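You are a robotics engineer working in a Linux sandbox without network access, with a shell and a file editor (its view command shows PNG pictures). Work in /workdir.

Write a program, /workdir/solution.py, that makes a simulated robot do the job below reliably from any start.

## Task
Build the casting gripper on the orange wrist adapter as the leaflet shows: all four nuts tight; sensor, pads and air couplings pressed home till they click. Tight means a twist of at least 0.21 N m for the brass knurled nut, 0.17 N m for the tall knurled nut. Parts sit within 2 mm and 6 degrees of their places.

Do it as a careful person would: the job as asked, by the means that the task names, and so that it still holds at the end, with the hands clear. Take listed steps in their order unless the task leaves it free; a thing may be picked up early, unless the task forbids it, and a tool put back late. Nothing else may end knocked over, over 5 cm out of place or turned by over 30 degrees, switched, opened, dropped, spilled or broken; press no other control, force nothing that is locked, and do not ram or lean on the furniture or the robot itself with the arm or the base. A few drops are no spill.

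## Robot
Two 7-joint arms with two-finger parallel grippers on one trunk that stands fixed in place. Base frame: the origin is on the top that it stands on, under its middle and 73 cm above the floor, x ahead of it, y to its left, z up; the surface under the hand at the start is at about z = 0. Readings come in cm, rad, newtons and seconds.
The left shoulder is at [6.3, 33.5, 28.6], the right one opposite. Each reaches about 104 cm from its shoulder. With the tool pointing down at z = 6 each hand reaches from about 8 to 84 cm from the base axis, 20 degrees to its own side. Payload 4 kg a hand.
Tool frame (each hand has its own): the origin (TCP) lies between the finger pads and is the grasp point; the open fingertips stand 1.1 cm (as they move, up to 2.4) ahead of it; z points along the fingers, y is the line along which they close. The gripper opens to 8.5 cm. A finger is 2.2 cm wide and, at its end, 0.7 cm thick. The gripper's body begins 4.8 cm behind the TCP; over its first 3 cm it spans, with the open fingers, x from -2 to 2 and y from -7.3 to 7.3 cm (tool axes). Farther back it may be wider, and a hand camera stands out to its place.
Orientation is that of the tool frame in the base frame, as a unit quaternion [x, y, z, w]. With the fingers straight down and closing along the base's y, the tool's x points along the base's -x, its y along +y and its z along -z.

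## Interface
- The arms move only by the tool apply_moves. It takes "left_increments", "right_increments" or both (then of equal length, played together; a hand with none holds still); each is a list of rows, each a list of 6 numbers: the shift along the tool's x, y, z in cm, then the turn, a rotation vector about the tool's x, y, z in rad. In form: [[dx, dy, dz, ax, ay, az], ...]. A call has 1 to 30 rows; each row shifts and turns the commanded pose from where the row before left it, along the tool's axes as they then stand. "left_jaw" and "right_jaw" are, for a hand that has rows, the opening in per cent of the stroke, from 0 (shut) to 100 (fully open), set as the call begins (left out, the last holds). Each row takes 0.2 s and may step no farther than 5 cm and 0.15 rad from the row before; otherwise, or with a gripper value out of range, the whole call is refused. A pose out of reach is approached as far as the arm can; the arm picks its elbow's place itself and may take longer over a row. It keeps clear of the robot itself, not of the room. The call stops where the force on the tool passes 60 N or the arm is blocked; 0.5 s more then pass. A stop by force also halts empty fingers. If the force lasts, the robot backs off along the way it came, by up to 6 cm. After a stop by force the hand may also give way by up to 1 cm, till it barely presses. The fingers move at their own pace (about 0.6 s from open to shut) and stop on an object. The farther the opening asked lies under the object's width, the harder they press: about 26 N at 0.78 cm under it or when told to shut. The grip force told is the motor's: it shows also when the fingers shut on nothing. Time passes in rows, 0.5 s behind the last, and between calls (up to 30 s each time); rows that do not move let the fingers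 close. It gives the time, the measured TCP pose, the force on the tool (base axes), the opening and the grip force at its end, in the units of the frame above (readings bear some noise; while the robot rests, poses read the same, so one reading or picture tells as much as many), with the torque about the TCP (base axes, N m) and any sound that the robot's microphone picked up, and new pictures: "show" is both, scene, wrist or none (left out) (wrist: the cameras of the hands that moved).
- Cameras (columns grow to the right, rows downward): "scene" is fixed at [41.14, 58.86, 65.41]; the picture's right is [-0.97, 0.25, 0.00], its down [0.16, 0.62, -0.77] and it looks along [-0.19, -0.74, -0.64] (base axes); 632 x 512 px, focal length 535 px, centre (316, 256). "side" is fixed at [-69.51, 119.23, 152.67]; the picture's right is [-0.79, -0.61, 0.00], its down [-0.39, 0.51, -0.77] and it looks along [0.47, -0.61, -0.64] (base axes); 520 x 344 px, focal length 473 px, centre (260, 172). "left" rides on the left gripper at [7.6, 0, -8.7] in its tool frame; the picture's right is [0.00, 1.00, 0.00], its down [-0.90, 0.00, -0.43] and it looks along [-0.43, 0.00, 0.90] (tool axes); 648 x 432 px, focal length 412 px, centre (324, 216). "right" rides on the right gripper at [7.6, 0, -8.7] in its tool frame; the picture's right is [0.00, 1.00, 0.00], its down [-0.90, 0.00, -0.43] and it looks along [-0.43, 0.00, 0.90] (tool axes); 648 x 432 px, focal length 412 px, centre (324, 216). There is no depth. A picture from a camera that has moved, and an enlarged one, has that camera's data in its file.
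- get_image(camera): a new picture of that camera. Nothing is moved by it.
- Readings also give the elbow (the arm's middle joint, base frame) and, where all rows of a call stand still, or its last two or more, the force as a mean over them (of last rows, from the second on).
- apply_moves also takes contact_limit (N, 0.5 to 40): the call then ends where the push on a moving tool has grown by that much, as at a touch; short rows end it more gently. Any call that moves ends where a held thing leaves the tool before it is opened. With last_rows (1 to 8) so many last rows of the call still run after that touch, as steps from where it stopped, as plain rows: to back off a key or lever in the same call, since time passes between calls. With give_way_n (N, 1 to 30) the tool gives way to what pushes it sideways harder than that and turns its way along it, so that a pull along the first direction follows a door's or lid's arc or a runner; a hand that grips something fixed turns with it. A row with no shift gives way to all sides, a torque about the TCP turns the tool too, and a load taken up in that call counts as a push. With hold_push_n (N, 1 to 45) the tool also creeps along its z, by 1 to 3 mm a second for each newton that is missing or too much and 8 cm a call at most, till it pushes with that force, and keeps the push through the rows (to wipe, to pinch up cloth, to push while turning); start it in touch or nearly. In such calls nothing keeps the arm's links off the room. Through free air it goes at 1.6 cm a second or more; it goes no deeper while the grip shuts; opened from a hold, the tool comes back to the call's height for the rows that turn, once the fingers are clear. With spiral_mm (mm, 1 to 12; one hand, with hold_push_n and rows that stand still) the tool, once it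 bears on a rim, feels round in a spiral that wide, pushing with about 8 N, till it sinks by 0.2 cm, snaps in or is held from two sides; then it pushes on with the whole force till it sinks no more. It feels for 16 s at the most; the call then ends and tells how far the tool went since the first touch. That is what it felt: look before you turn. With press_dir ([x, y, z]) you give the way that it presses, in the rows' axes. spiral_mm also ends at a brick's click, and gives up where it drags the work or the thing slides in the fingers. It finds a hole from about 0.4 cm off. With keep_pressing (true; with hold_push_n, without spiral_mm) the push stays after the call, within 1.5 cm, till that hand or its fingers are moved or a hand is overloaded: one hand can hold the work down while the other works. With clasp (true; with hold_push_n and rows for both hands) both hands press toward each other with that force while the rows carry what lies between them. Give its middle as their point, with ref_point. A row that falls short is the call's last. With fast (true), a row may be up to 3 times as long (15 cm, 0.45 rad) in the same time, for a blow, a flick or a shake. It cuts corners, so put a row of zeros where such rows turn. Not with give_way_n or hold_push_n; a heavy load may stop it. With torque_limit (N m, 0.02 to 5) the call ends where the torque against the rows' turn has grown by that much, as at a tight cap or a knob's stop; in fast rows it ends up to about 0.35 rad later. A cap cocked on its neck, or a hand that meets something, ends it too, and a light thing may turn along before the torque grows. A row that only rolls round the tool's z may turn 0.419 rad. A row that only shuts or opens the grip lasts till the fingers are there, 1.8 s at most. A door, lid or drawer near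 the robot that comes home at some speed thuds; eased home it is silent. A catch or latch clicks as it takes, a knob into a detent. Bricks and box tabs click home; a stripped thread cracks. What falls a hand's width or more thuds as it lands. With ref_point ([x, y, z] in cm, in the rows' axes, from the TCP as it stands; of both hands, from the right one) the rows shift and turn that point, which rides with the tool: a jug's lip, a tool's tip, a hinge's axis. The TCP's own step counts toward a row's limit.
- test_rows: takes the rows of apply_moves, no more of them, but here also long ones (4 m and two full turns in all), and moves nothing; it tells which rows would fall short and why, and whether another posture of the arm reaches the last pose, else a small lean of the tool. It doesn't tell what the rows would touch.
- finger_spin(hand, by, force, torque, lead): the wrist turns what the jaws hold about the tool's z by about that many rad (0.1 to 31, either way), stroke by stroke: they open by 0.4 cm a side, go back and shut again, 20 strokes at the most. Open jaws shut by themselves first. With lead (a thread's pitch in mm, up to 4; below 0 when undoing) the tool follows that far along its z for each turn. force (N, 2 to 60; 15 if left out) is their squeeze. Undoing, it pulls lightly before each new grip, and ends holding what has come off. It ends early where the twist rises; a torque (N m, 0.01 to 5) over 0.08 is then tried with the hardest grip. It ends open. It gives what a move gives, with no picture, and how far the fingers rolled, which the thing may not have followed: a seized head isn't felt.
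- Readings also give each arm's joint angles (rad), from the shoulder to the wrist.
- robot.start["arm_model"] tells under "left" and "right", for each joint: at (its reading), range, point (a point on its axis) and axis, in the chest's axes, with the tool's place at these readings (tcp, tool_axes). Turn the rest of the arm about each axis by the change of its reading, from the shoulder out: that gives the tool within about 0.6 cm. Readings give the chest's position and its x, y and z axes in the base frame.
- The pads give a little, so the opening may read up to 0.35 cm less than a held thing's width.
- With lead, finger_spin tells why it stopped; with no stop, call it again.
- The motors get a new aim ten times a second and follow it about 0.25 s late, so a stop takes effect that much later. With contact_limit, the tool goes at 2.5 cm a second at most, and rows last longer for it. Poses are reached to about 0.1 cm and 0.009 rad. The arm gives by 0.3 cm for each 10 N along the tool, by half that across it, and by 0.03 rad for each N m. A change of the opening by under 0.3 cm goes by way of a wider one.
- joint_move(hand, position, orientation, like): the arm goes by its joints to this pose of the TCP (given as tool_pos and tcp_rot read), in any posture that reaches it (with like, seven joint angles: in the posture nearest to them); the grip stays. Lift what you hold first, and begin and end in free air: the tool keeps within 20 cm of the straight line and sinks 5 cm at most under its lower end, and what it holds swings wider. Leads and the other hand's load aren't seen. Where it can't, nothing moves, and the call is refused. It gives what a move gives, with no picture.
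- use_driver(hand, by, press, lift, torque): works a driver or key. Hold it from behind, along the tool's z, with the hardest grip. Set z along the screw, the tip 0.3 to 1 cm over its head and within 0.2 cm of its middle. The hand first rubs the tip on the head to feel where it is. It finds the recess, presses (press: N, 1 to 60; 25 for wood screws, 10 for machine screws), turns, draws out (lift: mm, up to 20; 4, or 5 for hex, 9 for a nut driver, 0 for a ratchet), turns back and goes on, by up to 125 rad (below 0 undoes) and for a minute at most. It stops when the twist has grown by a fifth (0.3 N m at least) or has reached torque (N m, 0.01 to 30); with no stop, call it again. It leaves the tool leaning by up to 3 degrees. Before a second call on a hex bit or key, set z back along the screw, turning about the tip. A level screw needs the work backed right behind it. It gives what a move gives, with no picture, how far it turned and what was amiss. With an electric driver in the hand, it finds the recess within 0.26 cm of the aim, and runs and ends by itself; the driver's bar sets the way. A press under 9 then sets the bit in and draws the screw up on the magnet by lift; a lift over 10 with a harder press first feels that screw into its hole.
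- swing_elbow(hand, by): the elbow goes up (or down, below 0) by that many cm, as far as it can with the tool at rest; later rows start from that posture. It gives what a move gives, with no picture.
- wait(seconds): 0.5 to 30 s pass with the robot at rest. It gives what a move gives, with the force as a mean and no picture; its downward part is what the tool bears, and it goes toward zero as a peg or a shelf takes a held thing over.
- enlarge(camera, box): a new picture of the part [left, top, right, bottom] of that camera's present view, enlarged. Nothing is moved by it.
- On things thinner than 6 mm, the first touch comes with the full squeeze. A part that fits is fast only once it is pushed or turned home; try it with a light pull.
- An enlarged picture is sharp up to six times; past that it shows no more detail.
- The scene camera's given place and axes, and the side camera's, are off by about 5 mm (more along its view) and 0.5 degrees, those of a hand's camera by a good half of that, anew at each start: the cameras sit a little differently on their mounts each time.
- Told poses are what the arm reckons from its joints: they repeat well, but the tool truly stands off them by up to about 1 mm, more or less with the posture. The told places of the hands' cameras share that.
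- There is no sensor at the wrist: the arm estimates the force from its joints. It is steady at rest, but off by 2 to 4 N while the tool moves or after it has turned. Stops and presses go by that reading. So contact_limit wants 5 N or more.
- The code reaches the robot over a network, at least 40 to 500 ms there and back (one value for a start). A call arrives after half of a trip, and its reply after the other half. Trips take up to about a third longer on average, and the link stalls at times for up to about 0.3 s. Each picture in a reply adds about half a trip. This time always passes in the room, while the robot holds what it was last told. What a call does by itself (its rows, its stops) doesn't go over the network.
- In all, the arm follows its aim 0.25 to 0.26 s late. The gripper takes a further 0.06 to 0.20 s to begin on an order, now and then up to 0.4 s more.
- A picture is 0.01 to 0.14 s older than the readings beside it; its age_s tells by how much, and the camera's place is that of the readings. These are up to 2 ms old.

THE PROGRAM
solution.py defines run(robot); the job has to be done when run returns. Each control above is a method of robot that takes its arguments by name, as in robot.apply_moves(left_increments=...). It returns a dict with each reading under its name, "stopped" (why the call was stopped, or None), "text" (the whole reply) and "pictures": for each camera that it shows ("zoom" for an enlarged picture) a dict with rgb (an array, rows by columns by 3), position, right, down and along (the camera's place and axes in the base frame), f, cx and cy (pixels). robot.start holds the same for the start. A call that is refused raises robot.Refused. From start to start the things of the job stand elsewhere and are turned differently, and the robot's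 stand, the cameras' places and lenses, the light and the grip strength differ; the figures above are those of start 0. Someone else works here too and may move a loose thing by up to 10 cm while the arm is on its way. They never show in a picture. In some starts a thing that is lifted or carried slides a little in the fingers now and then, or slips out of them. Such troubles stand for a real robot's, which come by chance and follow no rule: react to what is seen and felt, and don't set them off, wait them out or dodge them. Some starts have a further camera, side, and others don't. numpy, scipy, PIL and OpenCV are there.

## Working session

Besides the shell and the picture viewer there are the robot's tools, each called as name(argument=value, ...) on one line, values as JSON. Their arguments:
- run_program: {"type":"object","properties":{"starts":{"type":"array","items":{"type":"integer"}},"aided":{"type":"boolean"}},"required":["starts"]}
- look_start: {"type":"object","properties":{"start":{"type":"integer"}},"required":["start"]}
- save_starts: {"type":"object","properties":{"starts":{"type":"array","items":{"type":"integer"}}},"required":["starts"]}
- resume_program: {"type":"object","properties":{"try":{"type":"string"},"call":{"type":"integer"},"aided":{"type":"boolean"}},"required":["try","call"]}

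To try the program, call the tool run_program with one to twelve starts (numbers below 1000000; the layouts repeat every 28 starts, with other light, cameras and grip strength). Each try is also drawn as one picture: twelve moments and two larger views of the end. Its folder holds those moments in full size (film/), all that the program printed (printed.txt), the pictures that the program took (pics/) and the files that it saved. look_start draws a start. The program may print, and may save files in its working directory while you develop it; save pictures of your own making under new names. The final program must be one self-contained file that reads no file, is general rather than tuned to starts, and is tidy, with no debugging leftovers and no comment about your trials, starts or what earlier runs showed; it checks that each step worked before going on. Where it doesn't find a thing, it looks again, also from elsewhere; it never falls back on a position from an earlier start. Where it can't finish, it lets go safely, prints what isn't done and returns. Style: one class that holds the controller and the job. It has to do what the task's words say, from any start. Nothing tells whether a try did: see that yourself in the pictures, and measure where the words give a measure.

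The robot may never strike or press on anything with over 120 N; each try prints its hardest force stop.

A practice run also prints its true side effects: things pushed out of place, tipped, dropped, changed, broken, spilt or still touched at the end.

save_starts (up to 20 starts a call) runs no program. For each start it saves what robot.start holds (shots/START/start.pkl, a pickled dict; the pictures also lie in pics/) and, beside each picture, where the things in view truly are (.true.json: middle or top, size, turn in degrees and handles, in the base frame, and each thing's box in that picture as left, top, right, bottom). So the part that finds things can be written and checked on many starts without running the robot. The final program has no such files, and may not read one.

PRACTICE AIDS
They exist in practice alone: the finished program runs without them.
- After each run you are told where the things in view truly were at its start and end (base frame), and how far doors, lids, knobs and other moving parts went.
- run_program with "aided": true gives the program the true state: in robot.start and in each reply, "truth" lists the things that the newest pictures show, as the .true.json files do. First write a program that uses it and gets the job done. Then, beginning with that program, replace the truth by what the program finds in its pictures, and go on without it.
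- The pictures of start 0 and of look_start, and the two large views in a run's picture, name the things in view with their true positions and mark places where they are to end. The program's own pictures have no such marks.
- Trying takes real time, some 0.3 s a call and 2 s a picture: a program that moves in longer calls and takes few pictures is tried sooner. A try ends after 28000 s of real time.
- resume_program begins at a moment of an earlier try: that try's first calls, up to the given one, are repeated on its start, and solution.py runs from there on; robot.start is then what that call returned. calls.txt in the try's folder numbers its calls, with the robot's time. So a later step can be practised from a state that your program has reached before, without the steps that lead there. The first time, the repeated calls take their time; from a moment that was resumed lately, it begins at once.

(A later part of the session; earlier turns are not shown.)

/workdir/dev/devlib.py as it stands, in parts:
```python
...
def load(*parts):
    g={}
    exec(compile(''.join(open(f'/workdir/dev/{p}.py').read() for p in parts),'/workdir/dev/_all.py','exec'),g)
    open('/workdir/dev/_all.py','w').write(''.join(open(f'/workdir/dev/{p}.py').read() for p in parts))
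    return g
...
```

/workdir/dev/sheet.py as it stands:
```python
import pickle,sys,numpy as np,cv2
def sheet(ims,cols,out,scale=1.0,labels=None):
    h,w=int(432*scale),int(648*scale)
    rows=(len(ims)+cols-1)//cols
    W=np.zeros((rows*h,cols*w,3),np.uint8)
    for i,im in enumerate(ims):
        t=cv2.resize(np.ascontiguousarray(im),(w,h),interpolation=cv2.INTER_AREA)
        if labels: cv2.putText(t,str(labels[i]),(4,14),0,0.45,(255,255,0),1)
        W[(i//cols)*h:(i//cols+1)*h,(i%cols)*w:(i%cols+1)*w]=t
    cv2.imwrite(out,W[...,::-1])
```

```bash
cd /workdir; cat dev/p0_head.py dev/p1_shapes.py
```

```text
"""Builds the casting gripper on the orange wrist adapter, step by step as the leaflet shows.

Lengths are in cm, angles in rad and forces in N. A pose is a 4 x 4 matrix in the base frame.
"""
import itertools
from types import SimpleNamespace as Record

import cv2
import numpy as np
from scipy.spatial import cKDTree
from scipy.spatial.transform import Rotation

HANDS = ("left", "right")
EX, EY, EZ = np.eye(3)
STILL = [0.0] * 6


# ---------------------------------------------------------------- poses

def unit(v):
    v = np.asarray(v, float)
    return v / np.maximum(np.linalg.norm(v, axis=-1, keepdims=True), 1e-12)


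def turn(vector):
    return Rotation.from_rotvec(np.array(vector, float)).as_matrix()


def turn_vector(matrix):
    return Rotation.from_matrix(matrix).as_rotvec()


def angle(a, b):
    return np.arccos(np.clip(np.sum(unit(a) * unit(b), axis=-1), -1, 1))


def heading(a):
    return np.array([np.cos(a), np.sin(a), 0.0])


def pose(place=(0, 0, 0), axes=None):
    result = np.eye(4)
    result[:3, 3] = place
    if axes is not None:
        result[:3, :3] = axes
    return result


def shifted(frame, by):
    return pose(by) @ frame


def inverse(frame):
    return pose(-frame[:3, 3] @ frame[:3, :3], frame[:3, :3].T)


def carry(frame, points):
    """Points of a frame, in the frame's parent."""
    return np.asarray(points) @ frame[:3, :3].T + frame[:3, 3]


def local(frame, points):
    """Points of the frame's parent, in the frame."""
    return (np.asarray(points) - frame[:3, 3]) @ frame[:3, :3]


def axes_from(z, x):
    """Axes with this z, and with x as near to the given one as can be."""
    z = unit(z)
    y = np.cross(z, x)
    y = unit(y if np.linalg.norm(y) > 1e-6 else np.cross(z, np.roll(z, 1) + [0.1, 0.2, 0.3]))
    return np.column_stack([np.cross(y, z), y, z])


def line(start, end, step=4.8, swing=0.145):
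    """Evenly spaced poses that lead straight from one pose to another."""
    shift, vector = end[:3, 3] - start[:3, 3], turn_vector(start[:3, :3].T @ end[:3, :3])
    count = int(max(np.linalg.norm(shift) / step, np.linalg.norm(vector) / swing)) + 1
    return [pose(start[:3, 3] + shift * k / count, start[:3, :3] @ turn(vector * k / count))
            for k in range(1, count + 1)]


def rows_along(start, path):
    steps = [inverse(a) @ b for a, b in zip([start] + list(path), path)]
    return [[float(v) for v in (*s[:3, 3], *turn_vector(s[:3, :3]))] for s in steps]


# ---------------------------------------------------------------- arms

def read_arm(start, hand):
    """The arm's chain of joints in the base frame, stretched straight up."""
    told = start["arm_model"][hand]
    chest = pose(start["chest position"], np.array(start["chest axes"]).T)
    arm = Record(points=carry(chest, told["point"]), axes=unit(np.array(told["axis"]) @ chest[:3, :3].T),
                 tool=chest @ pose(told["tcp"], np.array(told["tool_axes"]).T), limit=np.array(told["range"]))
    tool, points, axes = forward(arm, -np.array([told["at"]]))
    arm.tool, arm.points, arm.axes = tool[0], points[0], axes[0]
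    arm.tool[:3, :3] = turn(turn_vector(arm.tool[:3, :3]))
    arm.shoulder = np.append(arm.points[0, :2], arm.points[1, 2])
    arm.lengths = np.diff([*arm.points[1::2, 2], arm.tool[2, 3]])
    return arm


def forward(arm, joints):
    """Tool poses, joint places and joint axes for rows of joint angles."""
    count = len(joints)
    links = np.tile(np.eye(4), (count, 7, 1, 1))
    links[..., :3, :3] = turn((joints[..., None] * arm.axes).reshape(-1, 3)).reshape(count, 7, 3, 3)
    links[..., :3, 3] = arm.points - np.einsum("njab,jb->nja", links[..., :3, :3], arm.points)
    for j in range(1, 7):
        links[:, j] = links[:, j - 1] @ links[:, j]
    points = np.einsum("njab,jb->nja", links[..., :3, :3], arm.points) + links[..., :3, 3]
    return links[:, 6] @ arm.tool, points, np.einsum("njab,jb->nja", links[..., :3, :3], arm.axes)


def approach(arm, joints, goals, rounds):
    """Moves the joints toward the goals by least change, as the arm does; also tells what is left."""
    for _ in range(rounds):
        tools, points, axes = forward(arm, joints)
        miss = np.hstack([(goals[:, :3, 3] - tools[:, :3, 3]) / 100,
                          turn_vector(goals[:, :3, :3] @ tools[:, :3, :3].transpose(0, 2, 1))])
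        rates = np.concatenate([np.cross(axes, tools[:, None, :3, 3] - points) / 100, axes], axis=2)
        gain = np.linalg.solve(rates.transpose(0, 2, 1) @ rates + 1e-6 * np.eye(6), miss[..., None])
        joints = joints + np.clip((rates @ gain)[..., 0], -0.5, 0.5)
    return joints, np.linalg.norm(miss, axis=1)


def joint_room(arm, joints):
    return np.minimum(joints - arm.limit[:, 0], arm.limit[:, 1] - joints).min(axis=-1)


def postures(arm, goals):
    """Elbow-up joint angles for each goal, and how far they stay from the joints' ends (below 0: no posture)."""
    goals = np.asarray(goals)
    upper, fore, hand = arm.lengths
    wrist = goals[:, :3, 3] - hand * goals[:, :3, 2] - arm.shoulder
    reach = np.linalg.norm(wrist, axis=1)
    bend = np.arccos(np.clip((reach ** 2 - upper ** 2 - fore ** 2) / (2 * upper * fore), -0.95, 0.98))
    joints = np.zeros((len(goals), 7))
    joints[:, 0] = np.arctan2(wrist[:, 1], wrist[:, 0]) * np.sign(arm.axes[0, 2])
    joints[:, 1] = angle(wrist, EZ) - np.arctan2(fore * np.sin(bend), upper + fore * np.cos(bend))
    joints[:, 3] = bend
    left = arm.tool[:3, :3] @ forward(arm, joints)[0][:, :3, :3].transpose(0, 2, 1) @ goals[:, :3, :3] @ arm.tool[:3, :3].T
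    joints[:, 4] = np.arctan2(left[:, 1, 2], left[:, 0, 2]) * np.sign(arm.axes[4, 2])
    joints[:, 5] = np.arccos(np.clip(left[:, 2, 2], -1, 1))
    joints[:, 6] = np.arctan2(left[:, 2, 1], -left[:, 2, 0]) * np.sign(arm.axes[6, 2])
    joints, miss = approach(arm, joints, goals, 4)
    room = np.minimum(joint_room(arm, joints), joints[:, 3] - 0.25)
    return joints, np.where(miss < 2e-3, room, -1.0)


# ---------------------------------------------------------------- shapes

def block(x, y, z, colour):
    return Record(low=np.array([x[0], y[0], z[0]], float), high=np.array([x[1], y[1], z[1]], float),
                  profile=None, colour=colour)


def turned(profile, colour, x=0.0, y=0.0):
    """A round solid about z, from (radius, height) pairs going up; the colour None makes it a hole."""
    profile = np.array(profile, float)
    profile[:, 1] += np.arange(len(profile)) * 1e-6
    radius = profile[:, 0].max()
    return Record(low=np.array([x - radius, y - radius, profile[0, 1]]), profile=profile, colour=colour,
                  high=np.array([x + radius, y + radius, profile[-1, 1]]), at=np.array([x, y, 0.0]))


def rod(radius, bottom, top, colour, x=0.0, y=0.0, bevel=(0, 0)):
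    lower = [(radius - bevel[0], bottom)] * bool(bevel[0]) + [(radius, bottom + bevel[0])]
    upper = [(radius, top - bevel[1])] + [(radius - bevel[1], top)] * bool(bevel[1])
    return turned(lower + upper, colour, x, y)


def solid_gap(solid, points):
    """About how far points lie outside a solid; below 0 inside."""
    x, y, z = points[..., 0], points[..., 1], points[..., 2]
    gap = np.maximum(solid.low[2] - z, z - solid.high[2])
    if solid.profile is not None:
        radius = np.interp(z, solid.profile[:, 1], solid.profile[:, 0])
        return np.maximum(gap, np.hypot(x - solid.at[0], y - solid.at[1]) - radius)
    gap = np.maximum(gap, np.maximum(solid.low[0] - x, x - solid.high[0]))
    return np.maximum(gap, np.maximum(solid.low[1] - y, y - solid.high[1]))


def shape_gap(shape, points):
    gap = np.min([solid_gap(solid, points) for solid in shape.solids], axis=0)
    for hole in shape.holes:
        gap = np.maximum(gap, -solid_gap(hole, points))
    return gap


def solid_edges(solid, spacing):
    """Points along a solid's edges, with the edges' directions and the length that each point stands for."""
    if solid.profile is not None:
        for radius, z in solid.profile:
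            count = max(12, int(2 * np.pi * radius / spacing))
            a = (np.arange(count) + 0.5) * 2 * np.pi / count
            yield (solid.at + np.column_stack([radius * np.cos(a), radius * np.sin(a), np.full(count, z)]),
                   np.column_stack([-np.sin(a), np.cos(a), np.zeros(count)]), 2 * np.pi * radius / count)
        return
    size = solid.high - solid.low
    for axis, a, b in itertools.product(range(3), (0, 1), (0, 1)):
        count = max(2, int(size[axis] / (spacing * max(1, size[axis] / 8))))
        share = np.roll(np.column_stack([(np.arange(count) + 0.5) / count, np.full(count, a), np.full(count, b)]), axis, 1)
        yield solid.low + share * size, np.tile(np.eye(3)[axis], (count, 1)), size[axis] / count


def make_shape(*pieces, spacing=0.22):
    """A thing made of solids and holes, with the edges that can show on it."""
    shape = Record(solids=[p for p in pieces if p.colour], holes=[p for p in pieces if not p.colour], spacing=spacing)
    shape.low = np.min([s.low for s in shape.solids], axis=0)
    shape.high = np.max([s.high for s in shape.solids], axis=0)
    shape.middle, shape.radius = (shape.low + shape.high) / 2, np.linalg.norm(shape.high - shape.low) / 2
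    runs = [run for piece in pieces for run in solid_edges(piece, spacing)]
    points, ways = np.vstack([r[0] for r in runs]), np.vstack([r[1] for r in runs])
    lengths = np.concatenate([np.full(len(r[0]), r[2]) for r in runs])
    side = unit(np.cross(ways, [0.31, 0.17, 0.93]))
    a = np.arange(24)[:, None, None] * np.pi / 12
    around = points + 0.012 * (np.cos(a) * side + np.sin(a) * np.cross(ways, side))
    inside = shape_gap(shape, around) < 0
    colours = np.array([s.colour for s in shape.solids])[np.argmin([solid_gap(s, around) for s in shape.solids], axis=0)]
    mixed = [len(set(c[i])) > 1 for c, i in zip(colours.T, inside.T)]
    filled = inside.sum(axis=0)
    real = (filled > 0) & (filled < 24) & ((np.abs(filled - 12) > 1) | mixed)
    _, first = np.unique(points[real].round(2), axis=0, return_index=True)
    shape.points, shape.ways, shape.lengths = points[real][first], ways[real][first], lengths[real][first]
    return shape


def outline_edges(shape, eye):
    """The lines where the round faces of a shape turn away from the eye."""
    points, ways, lengths = [np.zeros((0, 3))], [np.zeros((0, 3))], [np.zeros(0)]
    for solid in shape.solids:
        if solid.profile is None:
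            continue
        x, y, z = eye - solid.at
        for (r0, z0), (r1, z1) in zip(solid.profile, solid.profile[1:]):
            lean = (r0 + (r1 - r0) / (z1 - z0) * (z - z0)) / max(np.hypot(x, y), 1e-6)
            if z1 - z0 < 0.15 or abs(lean) >= 1:
                continue
            count = int((z1 - z0) / shape.spacing) + 1
            for sign in (-1, 1):
                out = heading(np.arctan2(y, x) + sign * np.arccos(lean))
                start, run = solid.at + r0 * out + z0 * EZ, (r1 - r0) * out + (z1 - z0) * EZ
                points.append(start + np.outer((np.arange(count) + 0.5) / count, run))
                ways.append(np.tile(unit(run), (count, 1)))
                lengths.append(np.full(count, np.linalg.norm(run) / count))
    points, ways, lengths = np.vstack(points), np.vstack(ways), np.concatenate(lengths)
    keep = np.abs(shape_gap(shape, points)) < 0.01
    return points[keep], ways[keep], lengths[keep]


def hidden(shape, points, eye):
    """Which points the shape hides from the eye, all in the shape's frame."""
    result = np.zeros(len(points), bool)
    rays = unit(eye - points)
    scale = 1 / np.where(np.abs(rays) < 1e-9, 1e-9, rays)
    for solid in shape.solids:
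        a, b = (solid.low + 0.008 - points) * scale, (solid.high - 0.008 - points) * scale
        near, far = np.maximum(np.minimum(a, b).max(axis=1), 0.015), np.maximum(a, b).min(axis=1)
        hit = np.flatnonzero((far > near) & ~result)
        if len(hit):
            along = near[hit, None] + (far - near)[hit, None] * np.linspace(0.1, 0.98, 10) ** 2
            probes = points[hit, None] + along[..., None] * rays[hit, None]
            inside = solid_gap(solid, probes) < -0.004
            for hole in shape.holes:
                inside &= solid_gap(hole, probes) > 0.004
            result[hit] = inside.any(axis=1)
    return result


def shown_edges(shape, frame, eye, screens=()):
    """Edge points of a placed shape that the eye sees past the shape itself and past the screens."""
    own_eye = local(frame, eye)
    points, ways, lengths = (np.concatenate(pair) for pair in
                             zip((shape.points, shape.ways, shape.lengths), outline_edges(shape, own_eye)))
    keep = ~hidden(shape, points, own_eye)
    points, ways, lengths = carry(frame, points[keep]), ways[keep] @ frame[:3, :3].T, lengths[keep]
    for other, place in screens:
        keep = ~hidden(other, local(place, points), local(place, eye))
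        points, ways, lengths = points[keep], ways[keep], lengths[keep]
    return points, ways, lengths
```

```bash
cd /workdir; cat dev/p3_vision.py dev/explore.py dev/devlib.py; cat tools_truth.py
```

```text
# ---------------------------------------------------------------- pictures

OPPONENT = np.array([[0.333, 0.333, 0.333], [0.7, -0.7, 0.0], [0.4, 0.4, -0.8]], np.float32)


def make_view(picture, hand=None, mount=np.eye(4), screens=()):
    """A picture with its camera, and the strength and doubled direction of its edges."""
    told = pose(picture["position"], np.column_stack([picture[k] for k in ("right", "down", "along")]))
    told[:3, :3] = turn(turn_vector(told[:3, :3]))
    view = Record(rgb=picture["rgb"], told=told, camera=told @ mount, hand=hand, screens=list(screens), f=picture["f"],
                  centre=np.array([picture["cx"], picture["cy"]]) - 0.5, size=np.array(picture["rgb"].shape[1::-1]))
    view.tones = np.log(cv2.GaussianBlur(view.rgb.astype(np.float32), (0, 0), 0.8) + 25) @ OPPONENT.T
    gx, gy = (cv2.Sobel(view.tones, cv2.CV_32F, *order, scale=1 / 8) for order in ((1, 0), (0, 1)))
    view.edges = cv2.GaussianBlur(np.dstack([(gx * gx - gy * gy).sum(axis=2), 2 * (gx * gy).sum(axis=2)]), (0, 0), 0.6)
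    view.faint = max(0.007, 3 * float(np.sqrt(np.median(np.linalg.norm(view.edges, axis=2)))))
    return view


def project(view, points):
    seen = local(view.camera, points)
    depth = np.maximum(seen[..., 2], 0.5)
    return seen[..., :2] / depth[..., None] * view.f + view.centre, depth


def in_picture(view, pixels, border=2):
    return np.all((pixels > border) & (pixels < view.size - 1 - border), axis=-1)


def sight(view, pixels):
    pixels = np.asarray(pixels, float)
    rays = np.concatenate([(pixels - view.centre) / view.f, np.ones(pixels.shape[:-1] + (1,))], axis=-1)
    return unit(rays @ view.camera[:3, :3].T)


def on_level(view, pixels, z):
    """Where the lines of sight through pixels meet the level z."""
    rays, eye = sight(view, pixels), view.camera[:3, 3]
    return eye + rays * ((z - eye[2]) / np.minimum(rays[..., 2:], -1e-3))


def sample(image, pixels):
    grid = pixels.astype(np.float32).reshape(len(pixels), -1, 2)
    values = cv2.remap(image, grid, None, cv2.INTER_LINEAR)
    return values.reshape(pixels.shape[:-1] + image.shape[2:])


def drawn_edges(view, shape, frame, screens=()):
    """The shape's edges as the view shows them: points, pixels, normals in the picture, lengths in cm, depths."""
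    points, ways, lengths = shown_edges(shape, frame, view.camera[:3, 3], [*view.screens, *screens])
    pixels, depth = project(view, points)
    run = (project(view, points + 0.01 * ways)[0] - pixels) * (100 * depth / view.f)[:, None]
    keep = in_picture(view, pixels) & (np.linalg.norm(run, axis=1) > 0.15)
    return Record(points=points[keep], pixels=pixels[keep], normals=unit(run[keep])[:, ::-1] * [1, -1],
                  lengths=(lengths * np.minimum(np.linalg.norm(run, axis=1), 1))[keep], depth=depth[keep])


def doubled(normals):
    return np.stack([normals[..., 0] ** 2 - normals[..., 1] ** 2, 2 * normals[..., 0] * normals[..., 1]], axis=-1)


def nearest_edges(view, drawn, reach):
    """For each drawn point, how many pixels off the best edge within reach lies, and how clear it is (0 to 1)."""
    span = max(2.0, reach * view.f / np.median(drawn.depth))
    steps = np.arange(-int(span) - 1, int(span) + 2)
    probes = drawn.pixels[:, None] + steps[:, None] * drawn.normals[:, None]
    along = 1.5 * drawn.normals[:, None, ::-1] * [1, -1]
    field = sum(sample(view.edges, probes + k * along) for k in (-1, 0, 1)) / 3
    power = np.sqrt(np.maximum(np.sum(field * doubled(drawn.normals)[:, None], axis=2), 0))
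    before, peak, after = power[:, :-2], power[:, 1:-1], power[:, 2:]
    clear = peak ** 2 / (peak ** 2 + view.faint ** 2) * ((peak >= before) & (peak > after))
    best = np.argmax(clear * peak ** 0.3 * np.exp(-(steps[1:-1] / span) ** 2), axis=1)
    before, peak, after, clear = (a[np.arange(len(best)), best] for a in (before, peak, after, clear))
    return steps[1:-1][best] + np.clip((after - before) / np.maximum(2 * (2 * peak - before - after), 1e-9), -0.5, 0.5), clear


def edge_terms(view, shape, frame, reach, screens=()):
    """How far (cm) the picture's edges lie from the shape's, along which directions, and how much each counts."""
    drawn = drawn_edges(view, shape, frame, screens)
    if len(drawn.points) < 4:
        return None
    offsets, clear = nearest_edges(view, drawn, reach)
    slant = np.sum(drawn.normals * (drawn.pixels - view.centre), axis=1) / view.f
    drawn.across = np.column_stack([drawn.normals, -slant]) @ view.camera[:3, :3].T
    drawn.miss = offsets * drawn.depth / view.f
    drawn.scale = np.maximum(reach / 2, 0.8 * drawn.depth / view.f)
    drawn.match = clear / (1 + (drawn.miss / drawn.scale) ** 2) ** 2
    drawn.weight = drawn.match * drawn.lengths / drawn.scale ** 2
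    return drawn


def moved(frame, change, about):
    return pose(about + change[:3], turn(change[3:])) @ shifted(frame, -about)


def fit(shape, frame, views, reaches, slack=(1, 1, 1, 0.5, 0.5, 0.5), screens=(), axes=np.eye(3)):
    """Moves a shape till its edges lie on those in the views; slack is how far it may shift and turn, along axes."""
    basis = np.kron(np.eye(2), axes)
    hold = basis @ np.diag(1 / np.square(slack)) @ basis.T
    total = np.zeros(6)
    for reach in reaches:
        middle = carry(frame, shape.middle)
        normal, pull = hold.copy(), -hold @ total
        for terms in filter(None, (edge_terms(view, shape, frame, reach, screens) for view in views)):
            rates = np.hstack([terms.across, np.cross(terms.points - middle, terms.across)])
            normal += rates.T @ (rates * terms.weight[:, None])
            pull += rates.T @ (terms.miss * terms.weight)
        change = np.linalg.solve(normal, pull)
        frame, total = moved(frame, change, middle), total + change
    return frame


def agreement(shape, frame, views, reach=0.06, screens=()):
    """The length of the shape's edges that the views bear out, and the length that they should show."""
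    terms = list(filter(None, (edge_terms(view, shape, frame, reach, screens) for view in views)))
    return sum(t.match @ t.lengths for t in terms), sum(t.lengths.sum() for t in terms) + 1e-6


def calibrate(shape, frame, views, mounts, reaches):
    """Fits a level shape and the hand cameras' mounts together; the views and the mounts are updated."""
    size = 6 + 6 * len(HANDS)
    hold = np.diag(1 / np.square([5, 5, 0.3, 0.003, 0.003, 0.2] + ([0.3] * 3 + [0.008] * 3) * len(HANDS)))
    for reach in reaches:
        state = np.concatenate([[0, 0, frame[2, 3]], turn_vector(frame[:3, :3]) * [1, 1, 0]]
                               + [np.append(mounts[h][:3, 3], turn_vector(mounts[h][:3, :3])) for h in HANDS])
        normal, pull = hold.copy(), -hold @ state
        for view in views:
            terms = edge_terms(view, shape, frame, reach)
            if terms:
                rates, first = np.zeros((len(terms.miss), size)), 6 + 6 * HANDS.index(view.hand)
                rates[:, :6] = np.hstack([terms.across, np.cross(terms.points - frame[:3, 3], terms.across)])
                across = terms.across @ view.camera[:3, :3]
                rates[:, first:first + 6] = -np.hstack([across, np.cross(local(view.camera, terms.points), across)])
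                normal += rates.T @ (rates * terms.weight[:, None])
                pull += rates.T @ (terms.miss * terms.weight)
        change = np.linalg.solve(normal, pull).reshape(-1, 6)
        frame = moved(frame, change[0], frame[:3, 3])
        for hand, step in zip(HANDS, change[1:]):
            mounts[hand] = mounts[hand] @ pose(step[:3], turn(step[3:]))
        for view in views:
            view.camera = view.told @ mounts[view.hand]
    return frame
import pickle
CAM=pose([7.65,0,-8.62],np.array([[0,1,0],[-0.9027,0,-0.4303],[-0.4303,0,0.9027]]).T)
def down(yaw): return axes_from(-EZ,heading(yaw))
class X:
    def __init__(s,robot):
        s.r=robot; s.last=robot.start; s.arm={h:read_arm(robot.start,h) for h in HANDS}; s.log=[]
        s.cmd={h:s.tool(h) for h in HANDS}
        s.T={}
        for t in robot.start.get('truth',[]): s.T.setdefault(t['name'],[]).append(t)
    def tool(s,h): return pose(s.last[h+'_tool_pos'],Rotation.from_quat(s.last[h+'_tcp_rot']).as_matrix())
    def q(s,h): return np.array(s.last[h+'_joint angles'])
    def play(s,h,path,jaw=None,**k):
        for i in range(0,len(path),30):
            part=path[i:i+30]; a={h+'_increments':rows_along(s.cmd[h],part)}
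            if jaw is not None: a[h+'_jaw']=float(np.clip((jaw+0.03)/0.0858,0,100)) if jaw>0 else 0
            s.last=s.r.apply_moves(**a,**k); s.cmd[h]=part[-1]
            d=inverse(s.cmd[h])@s.tool(h)
            if s.last['stopped'] or np.linalg.norm(d[:3,3])>0.3 or np.linalg.norm(turn_vector(d[:3,:3]))>0.02:
                print('  off',h,s.last['stopped'],d[:3,3].round(2),turn_vector(d[:3,:3]).round(3),s.q(h)); s.cmd[h]=s.tool(h)
                if s.last['stopped']: break
        return s.last
    def lin(s,h,goal,jaw=None,step=4.8,**k): return s.play(h,line(s.cmd[h],goal,step),jaw,**k)
    def jaw(s,h,w): return s.play(h,[s.cmd[h]],w)
    def home(s,h,goal):
        q,room=postures(s.arm[h],[goal])
        s.last=s.r.joint_move(hand=h,position=goal[:3,3].tolist(),orientation=Rotation.from_matrix(goal[:3,:3]).as_quat().tolist(),like=q[0].tolist()); s.cmd[h]=goal
    def go(s,h,goal,jaw=None,up=0,dn=0):
        arm=s.arm[h]; path=[]; cur=s.cmd[h]
        if up: path+=line(cur,shifted(cur,[0,0,up])); cur=path[-1]
        g=shifted(goal,[0,0,dn])
        (q0,q1),room=postures(arm,[cur,g])
        if room[1]<0.02: print('unreachable',h,goal[:3,3].round(1),q1.round(2)); return False
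        if abs(q0[6]-s.q(h)[6])>3: q0[6]-=np.sign(q0[6])*2*np.pi
        n=int(np.abs(q1-q0).max()/0.03)+2
        T=forward(arm,np.linspace(q0,q1,n))[0]; last=cur
        for a,b in zip(T,list(T[1:])+[None]):
            if b is None or len(line(last,b))>1: path+=line(last,a); last=a
        if dn: path+=line(g,goal)
        s.play(h,path,jaw); return True
    def view(s,target,az,el,dist,roll=0):
        along=heading(az)*np.cos(el)-EZ*np.sin(el); dn=heading(az)*np.sin(el)+EZ*np.cos(el)
        C=np.column_stack([np.cross(dn,along),dn,along])@turn([0,0,roll])
        return pose(np.array(target)-along*dist,C)@inverse(CAM)
    def snap(s,h,name,target=None,zoom=1.0):
        if target is None: r=s.r.get_image(camera=h); pic=r['pictures'][h]
        else:
            d=local(s.tool(h)@CAM,target); u=324+412*d[0]/d[2]; v=216+412*d[1]/d[2]
            w,hh=324/zoom,216/zoom; u=min(max(u,w),648-w); v=min(max(v,hh),432-hh)
            r=s.r.enlarge(camera=h,box=[int(u-w),int(v-hh),int(u+w),int(v+hh)]); pic=r['pictures']['zoom']
        s.log.append(dict(name=name,hand=h,pic=pic,truth=r.get('truth'),last={k:v for k,v in s.last.items() if k not in('pictures','arm_model','text','truth')}))
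        return pic
    def dump(s): pickle.dump(s.log,open('log.pkl','wb'))
import pickle,sys,json,glob,time
import numpy as np, cv2
np.set_printoptions(precision=3,suppress=True,linewidth=160)
def load(*parts):
    g={}
    exec(compile(''.join(open(f'/workdir/dev/{p}.py').read() for p in parts),'/workdir/dev/_all.py','exec'),g)
    open('/workdir/dev/_all.py','w').write(''.join(open(f'/workdir/dev/{p}.py').read() for p in parts))
    return g
from sheet import sheet
def overlay(g,view,items,scale=1,img=None):
    im=cv2.resize(view.rgb,None,fx=scale,fy=scale,interpolation=cv2.INTER_CUBIC) if img is None else img
    im=np.ascontiguousarray(im)
    for shape,frame in items:
        d=g['drawn_edges'](view,shape,frame)
        for p in d.pixels: cv2.circle(im,tuple(((p+.5)*scale-.5).round().astype(int).tolist()),0 if scale<2 else 1,(0,255,0),-1)
    return im
def dimfit(g,build,dims,groups,reaches,free=None,slack=0.1):
    """groups: list of [frame, views, pose slack]; fits dims and poses"""
    from scipy.spatial import cKDTree
    names=[k for k in dims if free is None or k in free]; d0=dict(dims)
    for reach in reaches:
        S=build(**dims); Sp=[build(**{**dims,k:dims[k]+1e-4}) for k in names]
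        n=len(names); N=np.zeros((n+6*len(groups),)*2); b=np.zeros(len(N))
        N[:n,:n]=np.eye(n)/slack**2; b[:n]=[(d0[k]-dims[k])/slack**2 for k in names]
        for gi,(F,views,sl) in enumerate(groups):
            o=n+6*gi; N[o:o+6,o:o+6]+=np.diag(1/np.square(sl))
            for v in views:
                t=g['edge_terms'](v,S,F,reach)
                if not t: continue
                J=np.zeros((len(t.miss),len(N))); eye=g['local'](F,v.camera[:3,3])
                for i,s in enumerate(Sp):
                    P=g['carry'](F,np.vstack([s.points,g['outline_edges'](s,eye)[0]]))
                    dd,ix=cKDTree(P).query(t.points); J[:,i]=np.where(dd<1e-3,np.sum((P[ix]-t.points)*t.across,axis=1)/1e-4,0)
                J[:,o:o+6]=np.hstack([t.across,np.cross(t.points-F[:3,3],t.across)])
                N+=J.T@(J*t.weight[:,None]); b+=J.T@(t.miss*t.weight)
        x=np.linalg.solve(N,b)
        for i,k in enumerate(names): dims[k]+=x[i]
        for gi,gr in enumerate(groups): gr[0]=g['moved'](gr[0],x[n+6*gi:n+6*gi+6],gr[0][:3,3])
    return dims
import json,glob,sys
def things(s):
    out={}
    for f in sorted(glob.glob(f'shots/{s}/pics/*.true.json')):
        for t in json.load(open(f))['things']:
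            out[(t['name'],tuple(t['centre']))]=t
    return sorted(out.values(),key=lambda t:t['name'])
if __name__=='__main__':
    for s in map(int,sys.argv[1:]):
        print('== start',s, [f.split('_')[-1] for f in glob.glob(f'shots/{s}/pics/*.png')])
        for t in things(s):
            print('  %-20s'%t['name'],t['centre'],'yaw',t['yaw'],'tilt',t['tilt'],t['foot_top_z'], {k:v for k,v in t.items() if k not in('name','centre','yaw','tilt','foot_top_z','box','size')} or '')
```

```bash
cd /workdir; cat dev/m1.py dev/m2.py dev/sheet.py; cat solution.py | sed -n '/^class X/,$p' | tail -80; python3 tools_truth.py 0 11 12
```

```text
import sys; sys.path.insert(0,'dev')
from devlib import *
g=load('p0_head','p1_shapes','p3_vision'); globals().update(g)
L=pickle.load(open('runs/007_start0/log.pkl','rb'))
def fingers(l):
    h=l['hand'];w=l['last'][h+'_grip_width']/2;T=pose(l['last'][h+'_tool_pos'],Rotation.from_quat(l['last'][h+'_tcp_rot']).as_matrix())
    return [(make_shape(block((-1.4,1.4),(w-0.2,w+2),(-5,1.4),'k'),block((-1.4,1.4),(-w-2,-w+.2),(-5,1.4),'k'),spacing=3),T)]
mounts={h:np.eye(4) for h in HANDS}
V=[make_view(l['pic'],l['hand'],screens=fingers(l)) for l in L if l['name']=='cal']
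def adapter(top,bl,bw,bb,sy,sr,st,rr,rd,px,py,pr,ph,kx,ky,kt,kb,ox,oy,oz,cr,ct,mr,mt):
    return make_shape(block((-ox,ox),(-oy,oy),(0,oz),'orange'),rod(cr,oz,ct,'orange',bevel=(0,.25)),rod(mr,ct,mt,'metal'),block((-bw,bw),(-bl,bl),(bb,top),'metal'),
      block((-kx,-bw),(-ky,ky),(kb,kt),'black'),rod(rr,top-rd,top+.005,None),
      *[p for s,c in((1,'blue'),(-1,'red')) for p in(rod(sr,top,st,'metal',0,s*sy,(0,0.05)),rod(pr,kt-.5,kt+0.004,c,-px,s*py),rod(ph,kt-1.1,kt+.008,None,-px,s*py))])
A=dict(top=5,bl=14,bw=3,bb=3.8,sy=12,sr=0.3,st=7.1,rr=1.3,rd=0.6,px=5.65,py=3.25,pr=1.3,ph=0.65,kx=8.1,ky=5.5,kt=5.0,kb=3,ox=7.5,oy=8.5,oz=0.8,cr=5.7,ct=2.6,mr=4.5,mt=3.8)
def body(fl,fw,ft,hy,hr,bl,bw,bt,j0,j1,jw,jt,dy,dr,dt,sy,sr,st,yr,yh):
    return make_shape(block((-fw,fw),(-fl,fl),(0,ft),'blue'),block((-bw,bw),(-bl,bl),(ft,bt),'blue'),rod(yr,bt-.5,bt+.004,'yellow'),rod(yh,bt-1,bt+.008,None),
      *[p for s in(1,-1) for p in(rod(hr,-.005,ft+.005,None,0,s*hy),block((-jw,jw),sorted((s*j0,s*j1)),(bt,jt),'metal'),rod(dr,jt,dt,'metal',0,s*dy,(0,.05)),rod(sr,jt,st,'metal',0,s*sy,(0,.05)))])
B=dict(fl=13,fw=2.1,ft=0.6,hy=12,hr=0.35,bl=8,bw=2.2,bt=3.4,j0=1.9,j1=7.8,jw=1.5,jt=4.0,dy=4.6,dr=0.3,dt=4.7,sy=6.5,sr=.3,st=6.4,yr=1.1,yh=0.65)
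FA=pose([35.83,-17.86,0]);FB=pose([23.35,-16.33,0],turn([0,0,np.radians(-2)]))
for it,r in enumerate(([.6,.5,.4,.3,.2],[.3,.2,.15,.15],[.2,.1,.1],[.1,.07,.07],[.05,.05],[.05,.05])):
    FA=calibrate(adapter(**A),FA,V,mounts,r)
    G=[[FA,V,[1,1,1e-4,.001,.001,.1]]];dimfit(g,adapter,A,G,r[-2:],slack=.2,free=[k for k in A if k not in('bl','sy')]);FA=G[0][0]
    G=[[FB,V,[1,1,.01,.001,.001,.1]]];dimfit(g,body,B,G,r[-2:],slack=.2);FB=G[0][0]
print({k:round(float(v),3) for k,v in A.items()});print({k:round(float(v),3) for k,v in B.items()})
print(FA[:3,3],turn_vector(FA[:3,:3]),FB[:3,3],turn_vector(FB[:3,:3]))
for h in HANDS: print(h,mounts[h][:3,3],turn_vector(mounts[h][:3,:3]))
SA=adapter(**A)
for v in V:
    F=fit(SA,FA,[v],[.1,.07,.05,.05],(1,1,1,1e-4,1e-4,1e-4)); print(v.hand,F[:3,3]-FA[:3,3],np.round(agreement(SA,F,[v],.05),1),round(v.faint,4))
pickle.dump((A,B,FA,FB,mounts),open('dev/m1.pkl','wb'))
ims=[overlay(g,V[i],[(SA,FA),(body(**B),FB)],1.5) for i in(3,8)]
cv2.imwrite('pics/a.png',np.vstack(ims)[...,::-1])
exec(open('dev/m1.py').read().split("for it,r in")[0])
A,B,FA,FB,mounts=pickle.load(open('dev/m1.pkl','rb'))
A.update(bl=13.9,sy=11.9,bw=3.0,top=5.1,kt=5.1,st=7.2)
FA=pose([35.85,-17.9,0.15])
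for v in V: v.camera=v.told@mounts[v.hand]
G=[[FA.copy(),[v],[1,1,1,.05,.05,.05]] for v in V]
for gr in G: gr[0]=fit(adapter(**A),gr[0],gr[1],[.5,.4,.3,.2,.2,.15,.1,.1,.07],gr[2])
dimfit(g,adapter,A,G,[.1,.1,.07,.07,.05,.05],slack=.2,free=[k for k in A if k not in('bl','top')])
print({k:round(float(v),3) for k,v in A.items()})
SA=adapter(**A)
out=[]
for (F,(v,),_),l in zip(G,[l for l in L if l['name']=='cal']):
    t=edge_terms(v,SA,F,.06); px=t.miss*v.f/t.depth; r=(t.pixels-v.centre)/v.f; rn=np.sum(r*t.normals,1)
    w=t.weight; J=np.column_stack([t.across,np.cross(t.points-F[:3,3],t.across),rn*t.depth,rn*(r**2).sum(1)*t.depth])
    x=np.linalg.solve(J.T@(J*w[:,None]),J.T@(t.miss*w))
    print(v.hand,np.round(agreement(SA,F,[v],.05),1),'rms px',np.sqrt(np.average(px**2,weights=w)).round(2),'df,k1',x[6:].round(4))
    out.append((v.hand,v.told,inverse(F)@v.camera,l['last']))
pickle.dump((A,out),open('dev/m2.pkl','wb'))
from scipy.optimize import least_squares
CAM=pose([7.65,0,-8.62],np.array([[0,1,0],[-0.9027,0,-0.4303],[-0.4303,0,0.9027]]).T)
P=lambda x:pose(x[:3],turn(x[3:6]))
for src in('cam','tool'):
  for h in HANDS:
    D=[(told if src=='cam' else pose(la[h+'_tool_pos'],Rotation.from_quat(la[h+'_tcp_rot']).as_matrix())@CAM,c) for hh,told,c,la in out if hh==h]
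    def res(x):
        r=[]
        for told,c in D:
            E=(told@P(x[6:]))@inverse(c); e=inverse(P(x[:6]))@E
            r+=[*carry(e,[0,0,5])-[0,0,5],*turn_vector(e[:3,:3])*8]
        return np.array(r)
    s=least_squares(res,np.r_[35.8,-17.9,0,np.zeros(9)]); print(src,h,'world',s.x[:6].round(4),'mount',s.x[6:].round(4)); print(s.fun.reshape(-1,6)*[1,1,1,125,125,125])
import pickle,sys,numpy as np,cv2
def sheet(ims,cols,out,scale=1.0,labels=None):
    h,w=int(432*scale),int(648*scale)
    rows=(len(ims)+cols-1)//cols
    W=np.zeros((rows*h,cols*w,3),np.uint8)
    for i,im in enumerate(ims):
        t=cv2.resize(np.ascontiguousarray(im),(w,h),interpolation=cv2.INTER_AREA)
        if labels: cv2.putText(t,str(labels[i]),(4,14),0,0.45,(255,255,0),1)
        W[(i//cols)*h:(i//cols+1)*h,(i%cols)*w:(i%cols+1)*w]=t
    cv2.imwrite(out,W[...,::-1])
    def play(s,h,path,jaw=None,**k):
        for i in range(0,len(path),30):
            part=path[i:i+30]; a={h+'_increments':rows_along(s.cmd[h],part)}
            if jaw is not None: a[h+'_jaw']=float(np.clip((jaw+0.03)/0.0858,0,100)) if jaw>0 else 0
            s.last=s.r.apply_moves(**a,**k); s.cmd[h]=part[-1]
            d=inverse(s.cmd[h])@s.tool(h)
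            if s.last['stopped'] or np.linalg.norm(d[:3,3])>0.3 or np.linalg.norm(turn_vector(d[:3,:3]))>0.02:
                print('  off',h,s.last['stopped'],d[:3,3].round(2),turn_vector(d[:3,:3]).round(3),s.q(h)); s.cmd[h]=s.tool(h)
                if s.last['stopped']: break
        return s.last
    def lin(s,h,goal,jaw=None,step=4.8,**k): return s.play(h,line(s.cmd[h],goal,step),jaw,**k)
    def jaw(s,h,w): return s.play(h,[s.cmd[h]],w)
    def home(s,h,goal):
        q,room=postures(s.arm[h],[goal])
        s.last=s.r.joint_move(hand=h,position=goal[:3,3].tolist(),orientation=Rotation.from_matrix(goal[:3,:3]).as_quat().tolist(),like=q[0].tolist()); s.cmd[h]=goal
    def go(s,h,goal,jaw=None,up=0,dn=0):
        arm=s.arm[h]; path=[]; cur=s.cmd[h]
        if up: path+=line(cur,shifted(cur,[0,0,up])); cur=path[-1]
        g=shifted(goal,[0,0,dn])
        (q0,q1),room=postures(arm,[cur,g])
        if room[1]<0.02: print('unreachable',h,goal[:3,3].round(1),q1.round(2)); return False
        if abs(q0[6]-s.q(h)[6])>3: q0[6]-=np.sign(q0[6])*2*np.pi
        n=int(np.abs(q1-q0).max()/0.03)+2
        T=forward(arm,np.linspace(q0,q1,n))[0]; last=cur
        for a,b in zip(T,list(T[1:])+[None]):
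            if b is None or len(line(last,b))>1: path+=line(last,a); last=a
        if dn: path+=line(g,goal)
        s.play(h,path,jaw); return True
    def view(s,target,az,el,dist,roll=0):
        along=heading(az)*np.cos(el)-EZ*np.sin(el); dn=heading(az)*np.sin(el)+EZ*np.cos(el)
        C=np.column_stack([np.cross(dn,along),dn,along])@turn([0,0,roll])
        return pose(np.array(target)-along*dist,C)@inverse(CAM)
    def snap(s,h,name,target=None,zoom=1.0):
        if target is None: r=s.r.get_image(camera=h); pic=r['pictures'][h]
        else:
            d=local(s.tool(h)@CAM,target); u=324+412*d[0]/d[2]; v=216+412*d[1]/d[2]
            w,hh=324/zoom,216/zoom; u=min(max(u,w),648-w); v=min(max(v,hh),432-hh)
            r=s.r.enlarge(camera=h,box=[int(u-w),int(v-hh),int(u+w),int(v+hh)]); pic=r['pictures']['zoom']
        s.log.append(dict(name=name,hand=h,pic=pic,truth=r.get('truth'),last={k:v for k,v in s.last.items() if k not in('pictures','arm_model','text','truth')}))
        return pic
    def dump(s): pickle.dump(s.log,open('log.pkl','wb'))
def run(robot):
    np.set_printoptions(precision=3,suppress=True,linewidth=150)
    x=X(robot); rad=np.radians
    try:
        x.home('left',pose([35,45,30],down(-1.8)))
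        x.home('right',pose([38,-40,28],down(1.2)))
        A=np.array([32.,-18,4])
        cal=[(1.57,90,24,0),(1.57,60,24,0),(3.14,60,24,0),(3.14,35,26,0),(-1.57,60,24,0),(-1.57,90,30,0),(-1.57,35,28,0)]
        def calib(h):
            for az,el,d,roll in cal:
                if x.go(h,x.view(A,az,rad(el),d,roll)): x.snap(h,'cal')
        calib('right')
        # left looks at the right hand
        S=np.array([38,-12,24.])
        x.go('right',pose(S,down(np.pi/2)))
        x.go('left',x.view(S+[0,0,5],-1.57,rad(15),36))
        for yaw,j in((1.57,8.5),(1.57,2.5),(0,2.5),(0,5),(0,8.5),(-1.57,2.5),(-1.57,0)):
            x.go('right',pose(S,down(yaw)),jaw=j); x.snap('left','hand'); 
            if yaw!=0: x.snap('left','handz',S,3)
            x.snap('right','own')
        for name,i,tip in(('tall knurled nut',0,1.0),('gripper finger',0,1.5),('blue air coupling',0,1.2),('centring ring',0,0.6),('nylon finger pad',0,1.0)):
            t=x.T[name][i]; c=np.array(t['centre'],float); top=t['foot_top_z'][1]
            yaw=0.5 if name!='gripper finger' else rad(t['yaw'])
            if 'blue' in name: yaw=3.14
            if 'finger'==name[-6:]: c=c-heading(yaw)*2.0; yaw-=0
            g=pose([c[0],c[1],top-tip+2.3],down(yaw))
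            if 'ring' in name or 'pad' in name: x.go('left',pose([30,55,30],down(0)))
            if not x.go('right',g,jaw=4.5,dn=14): continue
            r=x.jaw('right',0); print(name,r['right_grip_width'],r['right_grip_force'])
            x.go('right',pose(S,down(0)),up=14); x.snap('right','held '+name,S-[0,0,2.5],2.5)
            x.go('left',x.view(S-[0,0,2.5],-1.57,rad(2),22))
            x.go('right',pose(S,down(1.57))); x.snap('left',name,S-[0,0,3],3 if 'gripper' in name else 5)
            if 'gripper' in name: x.go('right',pose(S,down(0))); x.snap('left',name,S-[0,0,3],2.5)
            x.go('right',pose(S,turn([rad(45),0,0])@down(-1.57))); x.snap('left',name,S+[0,2,-2],3 if 'gripper' in name else 5)
            if 'ring' in name or 'pad' in name: x.go('left',pose([30,55,30],down(0)))
            x.go('right',g,dn=14); x.jaw('right',4.5); x.lin('right',shifted(g,[0,0,16]))
        x.go('right',pose([25,-65,30],down(-1)))
        calib('left')
    finally: x.dump()
== start 0 ['scene.png', 'left.png', 'right.png', 'side.png']
  blue air coupling    [18.0, -13.0, 1.7] yaw -71.0 tilt 0 [0.0, 3.4] 
  brass knurled nut    [25.8, -39.3, 2.5] yaw -38.0 tilt 0 [1.5, 3.5] 
  brass knurled nut    [11.6, -42.2, 1.3] yaw -86.0 tilt 90 [-0.5, 3.1] 
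  centring ring        [36.3, 21.7, 0.6] yaw -144.0 tilt 0 [0.0, 1.3] 
  gripper body         [23.5, -16.5, 3.2] yaw -92.0 tilt 0 [0.0, 6.4] 
  gripper finger       [21.2, -55.4, 2.2] yaw -14.0 tilt 0 [0.0, 4.4] 
  gripper finger       [41.9, -24.7, 3.0] yaw -44.0 tilt 0 [0.8, 5.2] 
  leaflet              [60.3, -5.3, 13.3] yaw -85.0 tilt 0 [0.0, 26.5] 
  nylon finger pad     [28.4, 5.2, 2.6] yaw 135.0 tilt 0 [1.5, 3.6] 
  nylon finger pad     [23.8, 5.7, 2.6] yaw 160.0 tilt 0 [1.5, 3.6] 
  part sensor          [10.6, -25.0, 1.4] yaw 65.0 tilt 0 [0.0, 2.8] 
  parts board          [26.2, -41.4, 0.8] yaw -84.0 tilt 0 [0.0, 1.5] 
  parts board          [30.4, 6.7, 0.8] yaw -90.0 tilt 0 [0.0, 1.5] 
  red air coupling     [31.3, 18.0, 1.7] yaw -124.0 tilt 0 [0.0, 3.4] 
  tall knurled nut     [35.6, -47.6, 3.4] yaw -14.0 tilt 0 [1.5, 5.3] 
  tall knurled nut     [30.1, -46.7, 3.4] yaw -158.0 tilt 0 [1.5, 5.3] 
== start 11 ['scene.png', 'left.png', 'right.png', 'side.png']
  blue air coupling    [25.1, 23.0, 1.7] yaw 155.0 tilt 0 [0.0, 3.4] 
  brass knurled nut    [30.9, -20.9, 2.5] yaw -62.0 tilt 0 [1.5, 3.5] 
  brass knurled nut    [36.0, -7.6, 1.0] yaw -66.0 tilt 0 [0.0, 2.0] 
  centring ring        [42.8, 32.2, 0.6] yaw -3.0 tilt 0 [0.0, 1.3] 
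  gripper body         [17.0, 2.3, 3.2] yaw 84.0 tilt 0 [0.0, 6.4] 
  gripper finger       [33.9, -27.7, 3.7] yaw -32.0 tilt 0 [1.5, 5.9] 
  gripper finger       [45.8, -20.5, 2.2] yaw -149.0 tilt 0 [0.0, 4.4] 
  leaflet              [56.6, 7.4, 13.3] yaw -90.0 tilt 0 [0.0, 26.5] 
  nylon finger pad     [27.0, 36.7, 2.6] yaw -152.0 tilt 0 [1.5, 3.6] 
  nylon finger pad     [22.2, 37.4, 2.6] yaw 176.0 tilt 0 [1.5, 3.6] 
  part sensor          [21.4, 44.8, 1.4] yaw 107.0 tilt 0 [0.0, 2.8] 
  parts board          [28.8, 32.5, 0.8] yaw -90.0 tilt 0 [0.0, 1.5] 
  parts board          [27.9, -20.7, 0.8] yaw -94.0 tilt 0 [0.0, 1.5] 
  red air coupling     [6.7, 9.9, 1.7] yaw 117.0 tilt 0 [0.0, 3.4] 
  tall knurled nut     [9.5, -17.9, 1.9] yaw -114.0 tilt 0 [0.0, 3.8] 
  tall knurled nut     [24.2, -17.0, 3.4] yaw 73.0 tilt 0 [1.5, 5.3] 
== start 12 ['scene.png', 'left.png', 'right.png', 'side.png']
  blue air coupling    [40.0, -14.8, 1.7] yaw 170.0 tilt 0 [0.0, 3.4] 
  brass knurled nut    [15.2, -54.2, 1.0] yaw 1.0 tilt 0 [0.0, 2.0] 
  brass knurled nut    [48.4, -56.6, 1.0] yaw -132.0 tilt 0 [0.0, 2.0] 
  centring ring        [26.3, 10.1, 0.6] yaw -93.0 tilt 0 [0.0, 1.3] 
  gripper body         [22.8, -28.0, 3.2] yaw -90.0 tilt 0 [0.0, 6.4] 
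  gripper finger       [30.9, -35.4, 3.0] yaw 102.0 tilt 0 [0.8, 5.2] 
  gripper finger       [24.0, -64.8, 2.2] yaw -164.0 tilt 0 [0.0, 4.4] 
  leaflet              [59.4, -24.7, 13.3] yaw -88.0 tilt 0 [0.0, 26.5] 
  nylon finger pad     [32.3, -7.8, 2.6] yaw 73.0 tilt 0 [1.5, 3.6] 
  nylon finger pad     [17.7, -20.1, 1.1] yaw 45.0 tilt 0 [0.0, 2.1] 
  part sensor          [17.1, 0.1, 1.4] yaw 177.0 tilt 0 [0.0, 2.8] 
  parts board          [32.8, -52.7, 0.8] yaw -85.0 tilt 0 [0.0, 1.5] 
  parts board          [34.9, -3.1, 0.8] yaw -90.0 tilt 0 [0.0, 1.5] 
  red air coupling     [13.6, 7.1, 1.7] yaw -175.0 tilt 0 [0.0, 3.4] 
  tall knurled nut     [16.5, -58.4, 1.9] yaw 73.0 tilt 0 [0.0, 3.8] 
  tall knurled nut     [36.2, -59.8, 3.4] yaw 72.0 tilt 0 [1.5, 5.3] 
```

View /workdir/start0/pics/000_scene.png

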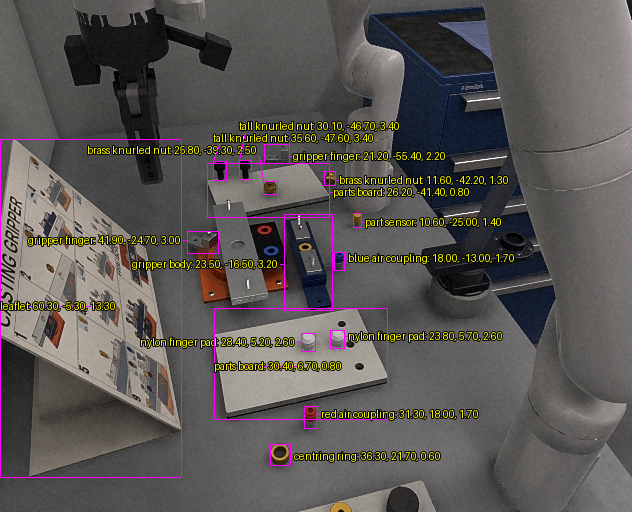

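```bash
cd /workdir; cat > /tmp/a.py <<'E'
import sys; sys.path.insert(0,'dev')
from devlib import *
L=pickle.load(open('runs/004_start0/log.pkl','rb'))
for i,l in enumerate(L): print(i,{k:(v if isinstance(v,(str,int,float)) else type(v).__name__) for k,v in l.items()}, l['pic']['f'] if 'pic' in l else '')
L7=pickle.load(open('runs/007_start0/log.pkl','rb'))
for i,l in enumerate(L7): print(i,l['name'],l['hand'],round(l['pic']['f']),end='; ')
sheet([l['pic']['rgb'] for l in L[15:38]],5,'pics/a.png',0.5,list(range(15,38)))
sheet([l['pic']['rgb'] for l in L7[25:41]],4,'pics/b.png',0.6,list(range(25,41)))
E
python3 /tmp/a.py | cut -c1-1500 | tail -30
```

```text
9 {'name': 'cal', 'hand': 'right', 'pic': 'dict', 'last': 'dict'} 412.0
10 {'name': 'cal', 'hand': 'right', 'pic': 'dict', 'last': 'dict'} 412.0
11 {'name': 'cal', 'hand': 'right', 'pic': 'dict', 'last': 'dict'} 412.0
12 {'name': 'cal', 'hand': 'right', 'pic': 'dict', 'last': 'dict'} 412.0
13 {'name': 'cal', 'hand': 'right', 'pic': 'dict', 'last': 'dict'} 412.0
14 {'name': 'side', 'hand': 'right', 'pic': 'dict', 'last': 'dict'} 659.2
15 {'name': 'gripper finger', 'hand': 'right', 'pic': 'dict', 'last': 'dict'} 1236.0
16 {'name': 'gripper finger', 'hand': 'right', 'pic': 'dict', 'last': 'dict'} 1236.0
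17 {'name': 'gripper finger', 'hand': 'right', 'pic': 'dict', 'last': 'dict'} 1236.0
18 {'name': 'tall knurled nut', 'hand': 'right', 'pic': 'dict', 'last': 'dict'} 2069.5
19 {'name': 'tall knurled nut', 'hand': 'right', 'pic': 'dict', 'last': 'dict'} 2045.7
20 {'name': 'tall knurled nut', 'hand': 'right', 'pic': 'dict', 'last': 'dict'} 2053.6
21 {'name': 'brass knurled nut', 'hand': 'right', 'pic': 'dict', 'last': 'dict'} 2045.7
22 {'name': 'brass knurled nut', 'hand': 'right', 'pic': 'dict', 'last': 'dict'} 2045.7
23 {'name': 'brass knurled nut', 'hand': 'right', 'pic': 'dict', 'last': 'dict'} 2045.7
24 {'name': 'brass knurled nut', 'hand': 'right', 'pic': 'dict', 'last': 'dict'} 2069.5
25 {'name': 'centring ring', 'hand': 'left', 'pic': 'dict', 'last': 'dict'} 2045.7
26 {'name': 'centring ring', 'hand': 'left', 'pic': 'dict', 'last': 'dict'} 2053.6
27 {'name': 'centring ring', 'hand': 'left', 'pic': 'dict', 'last': 'dict'} 2045.7
28 {'name': 'red air coupling', 'hand': 'left', 'pic': 'dict', 'last': 'dict'} 2053.6
29 {'name': 'red air coupling', 'hand': 'left', 'pic': 'dict', 'last': 'dict'} 2045.7
30 {'name': 'red air coupling', 'hand': 'left', 'pic': 'dict', 'last': 'dict'} 2053.6
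31 {'name': 'nylon finger pad', 'hand': 'left', 'pic': 'dict', 'last': 'dict'} 2069.5
32 {'name': 'nylon finger pad', 'hand': 'left', 'pic': 'dict', 'last': 'dict'} 2053.6
33 {'name': 'nylon finger pad', 'hand': 'left', 'pic': 'dict', 'last': 'dict'} 2069.5
34 {'name': 'blue air coupling', 'hand': 'left', 'pic': 'dict', 'last': 'dict'} 2045.7
35 {'name': 'part sensor', 'hand': 'left', 'pic': 'dict', 'last': 'dict'} 2045.7
36 {'name': 'part sensor', 'hand': 'left', 'pic': 'dict', 'last': 'dict'} 2053.6
37 {'name': 'part sensor', 'hand': 'left', 'pic': 'dict', 'last': 'dict'} 2053.6
0 cal right 412; 1 cal right 412; 2 cal right 412; 3 cal right 412; 4 cal right 412; 5 cal right 412; 6 cal right 412; 7 hand left 412; 8 handz left 1236; 9 own right 412; 10 hand left 412; 11 handz left 1236; 12 own right 412; 13 hand left 412; 14 own right 412; 15 hand left 412; 16 own right 412; 17 hand left 412; 18 own right 412; 19 hand left 412; 20 handz left 1236; 21 own right 412; 22 hand left 412; 23 handz left 1236; 24 own right 412; 25 held tall knurled nut right 1029; 26 tall knurled nut left 2070; 27 tall knurled nut left 2054; 28 held gripper finger right 1029; 29 gripper finger left 1236; 30 gripper finger left 1029; 31 gripper finger left 1236; 32 held blue air coupling right 1029; 33 blue air coupling left 2070; 34 blue air coupling left 2070; 35 held centring ring right 1029; 36 centring ring left 2070; 37 centring ring left 2054; 38 held nylon finger pad right 1029; 39 nylon finger pad left 2054; 40 nylon finger pad left 2070; 41 cal left 412; 42 cal left 412; 43 cal left 412; 44 cal left 412; 45 cal left 412; 
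```

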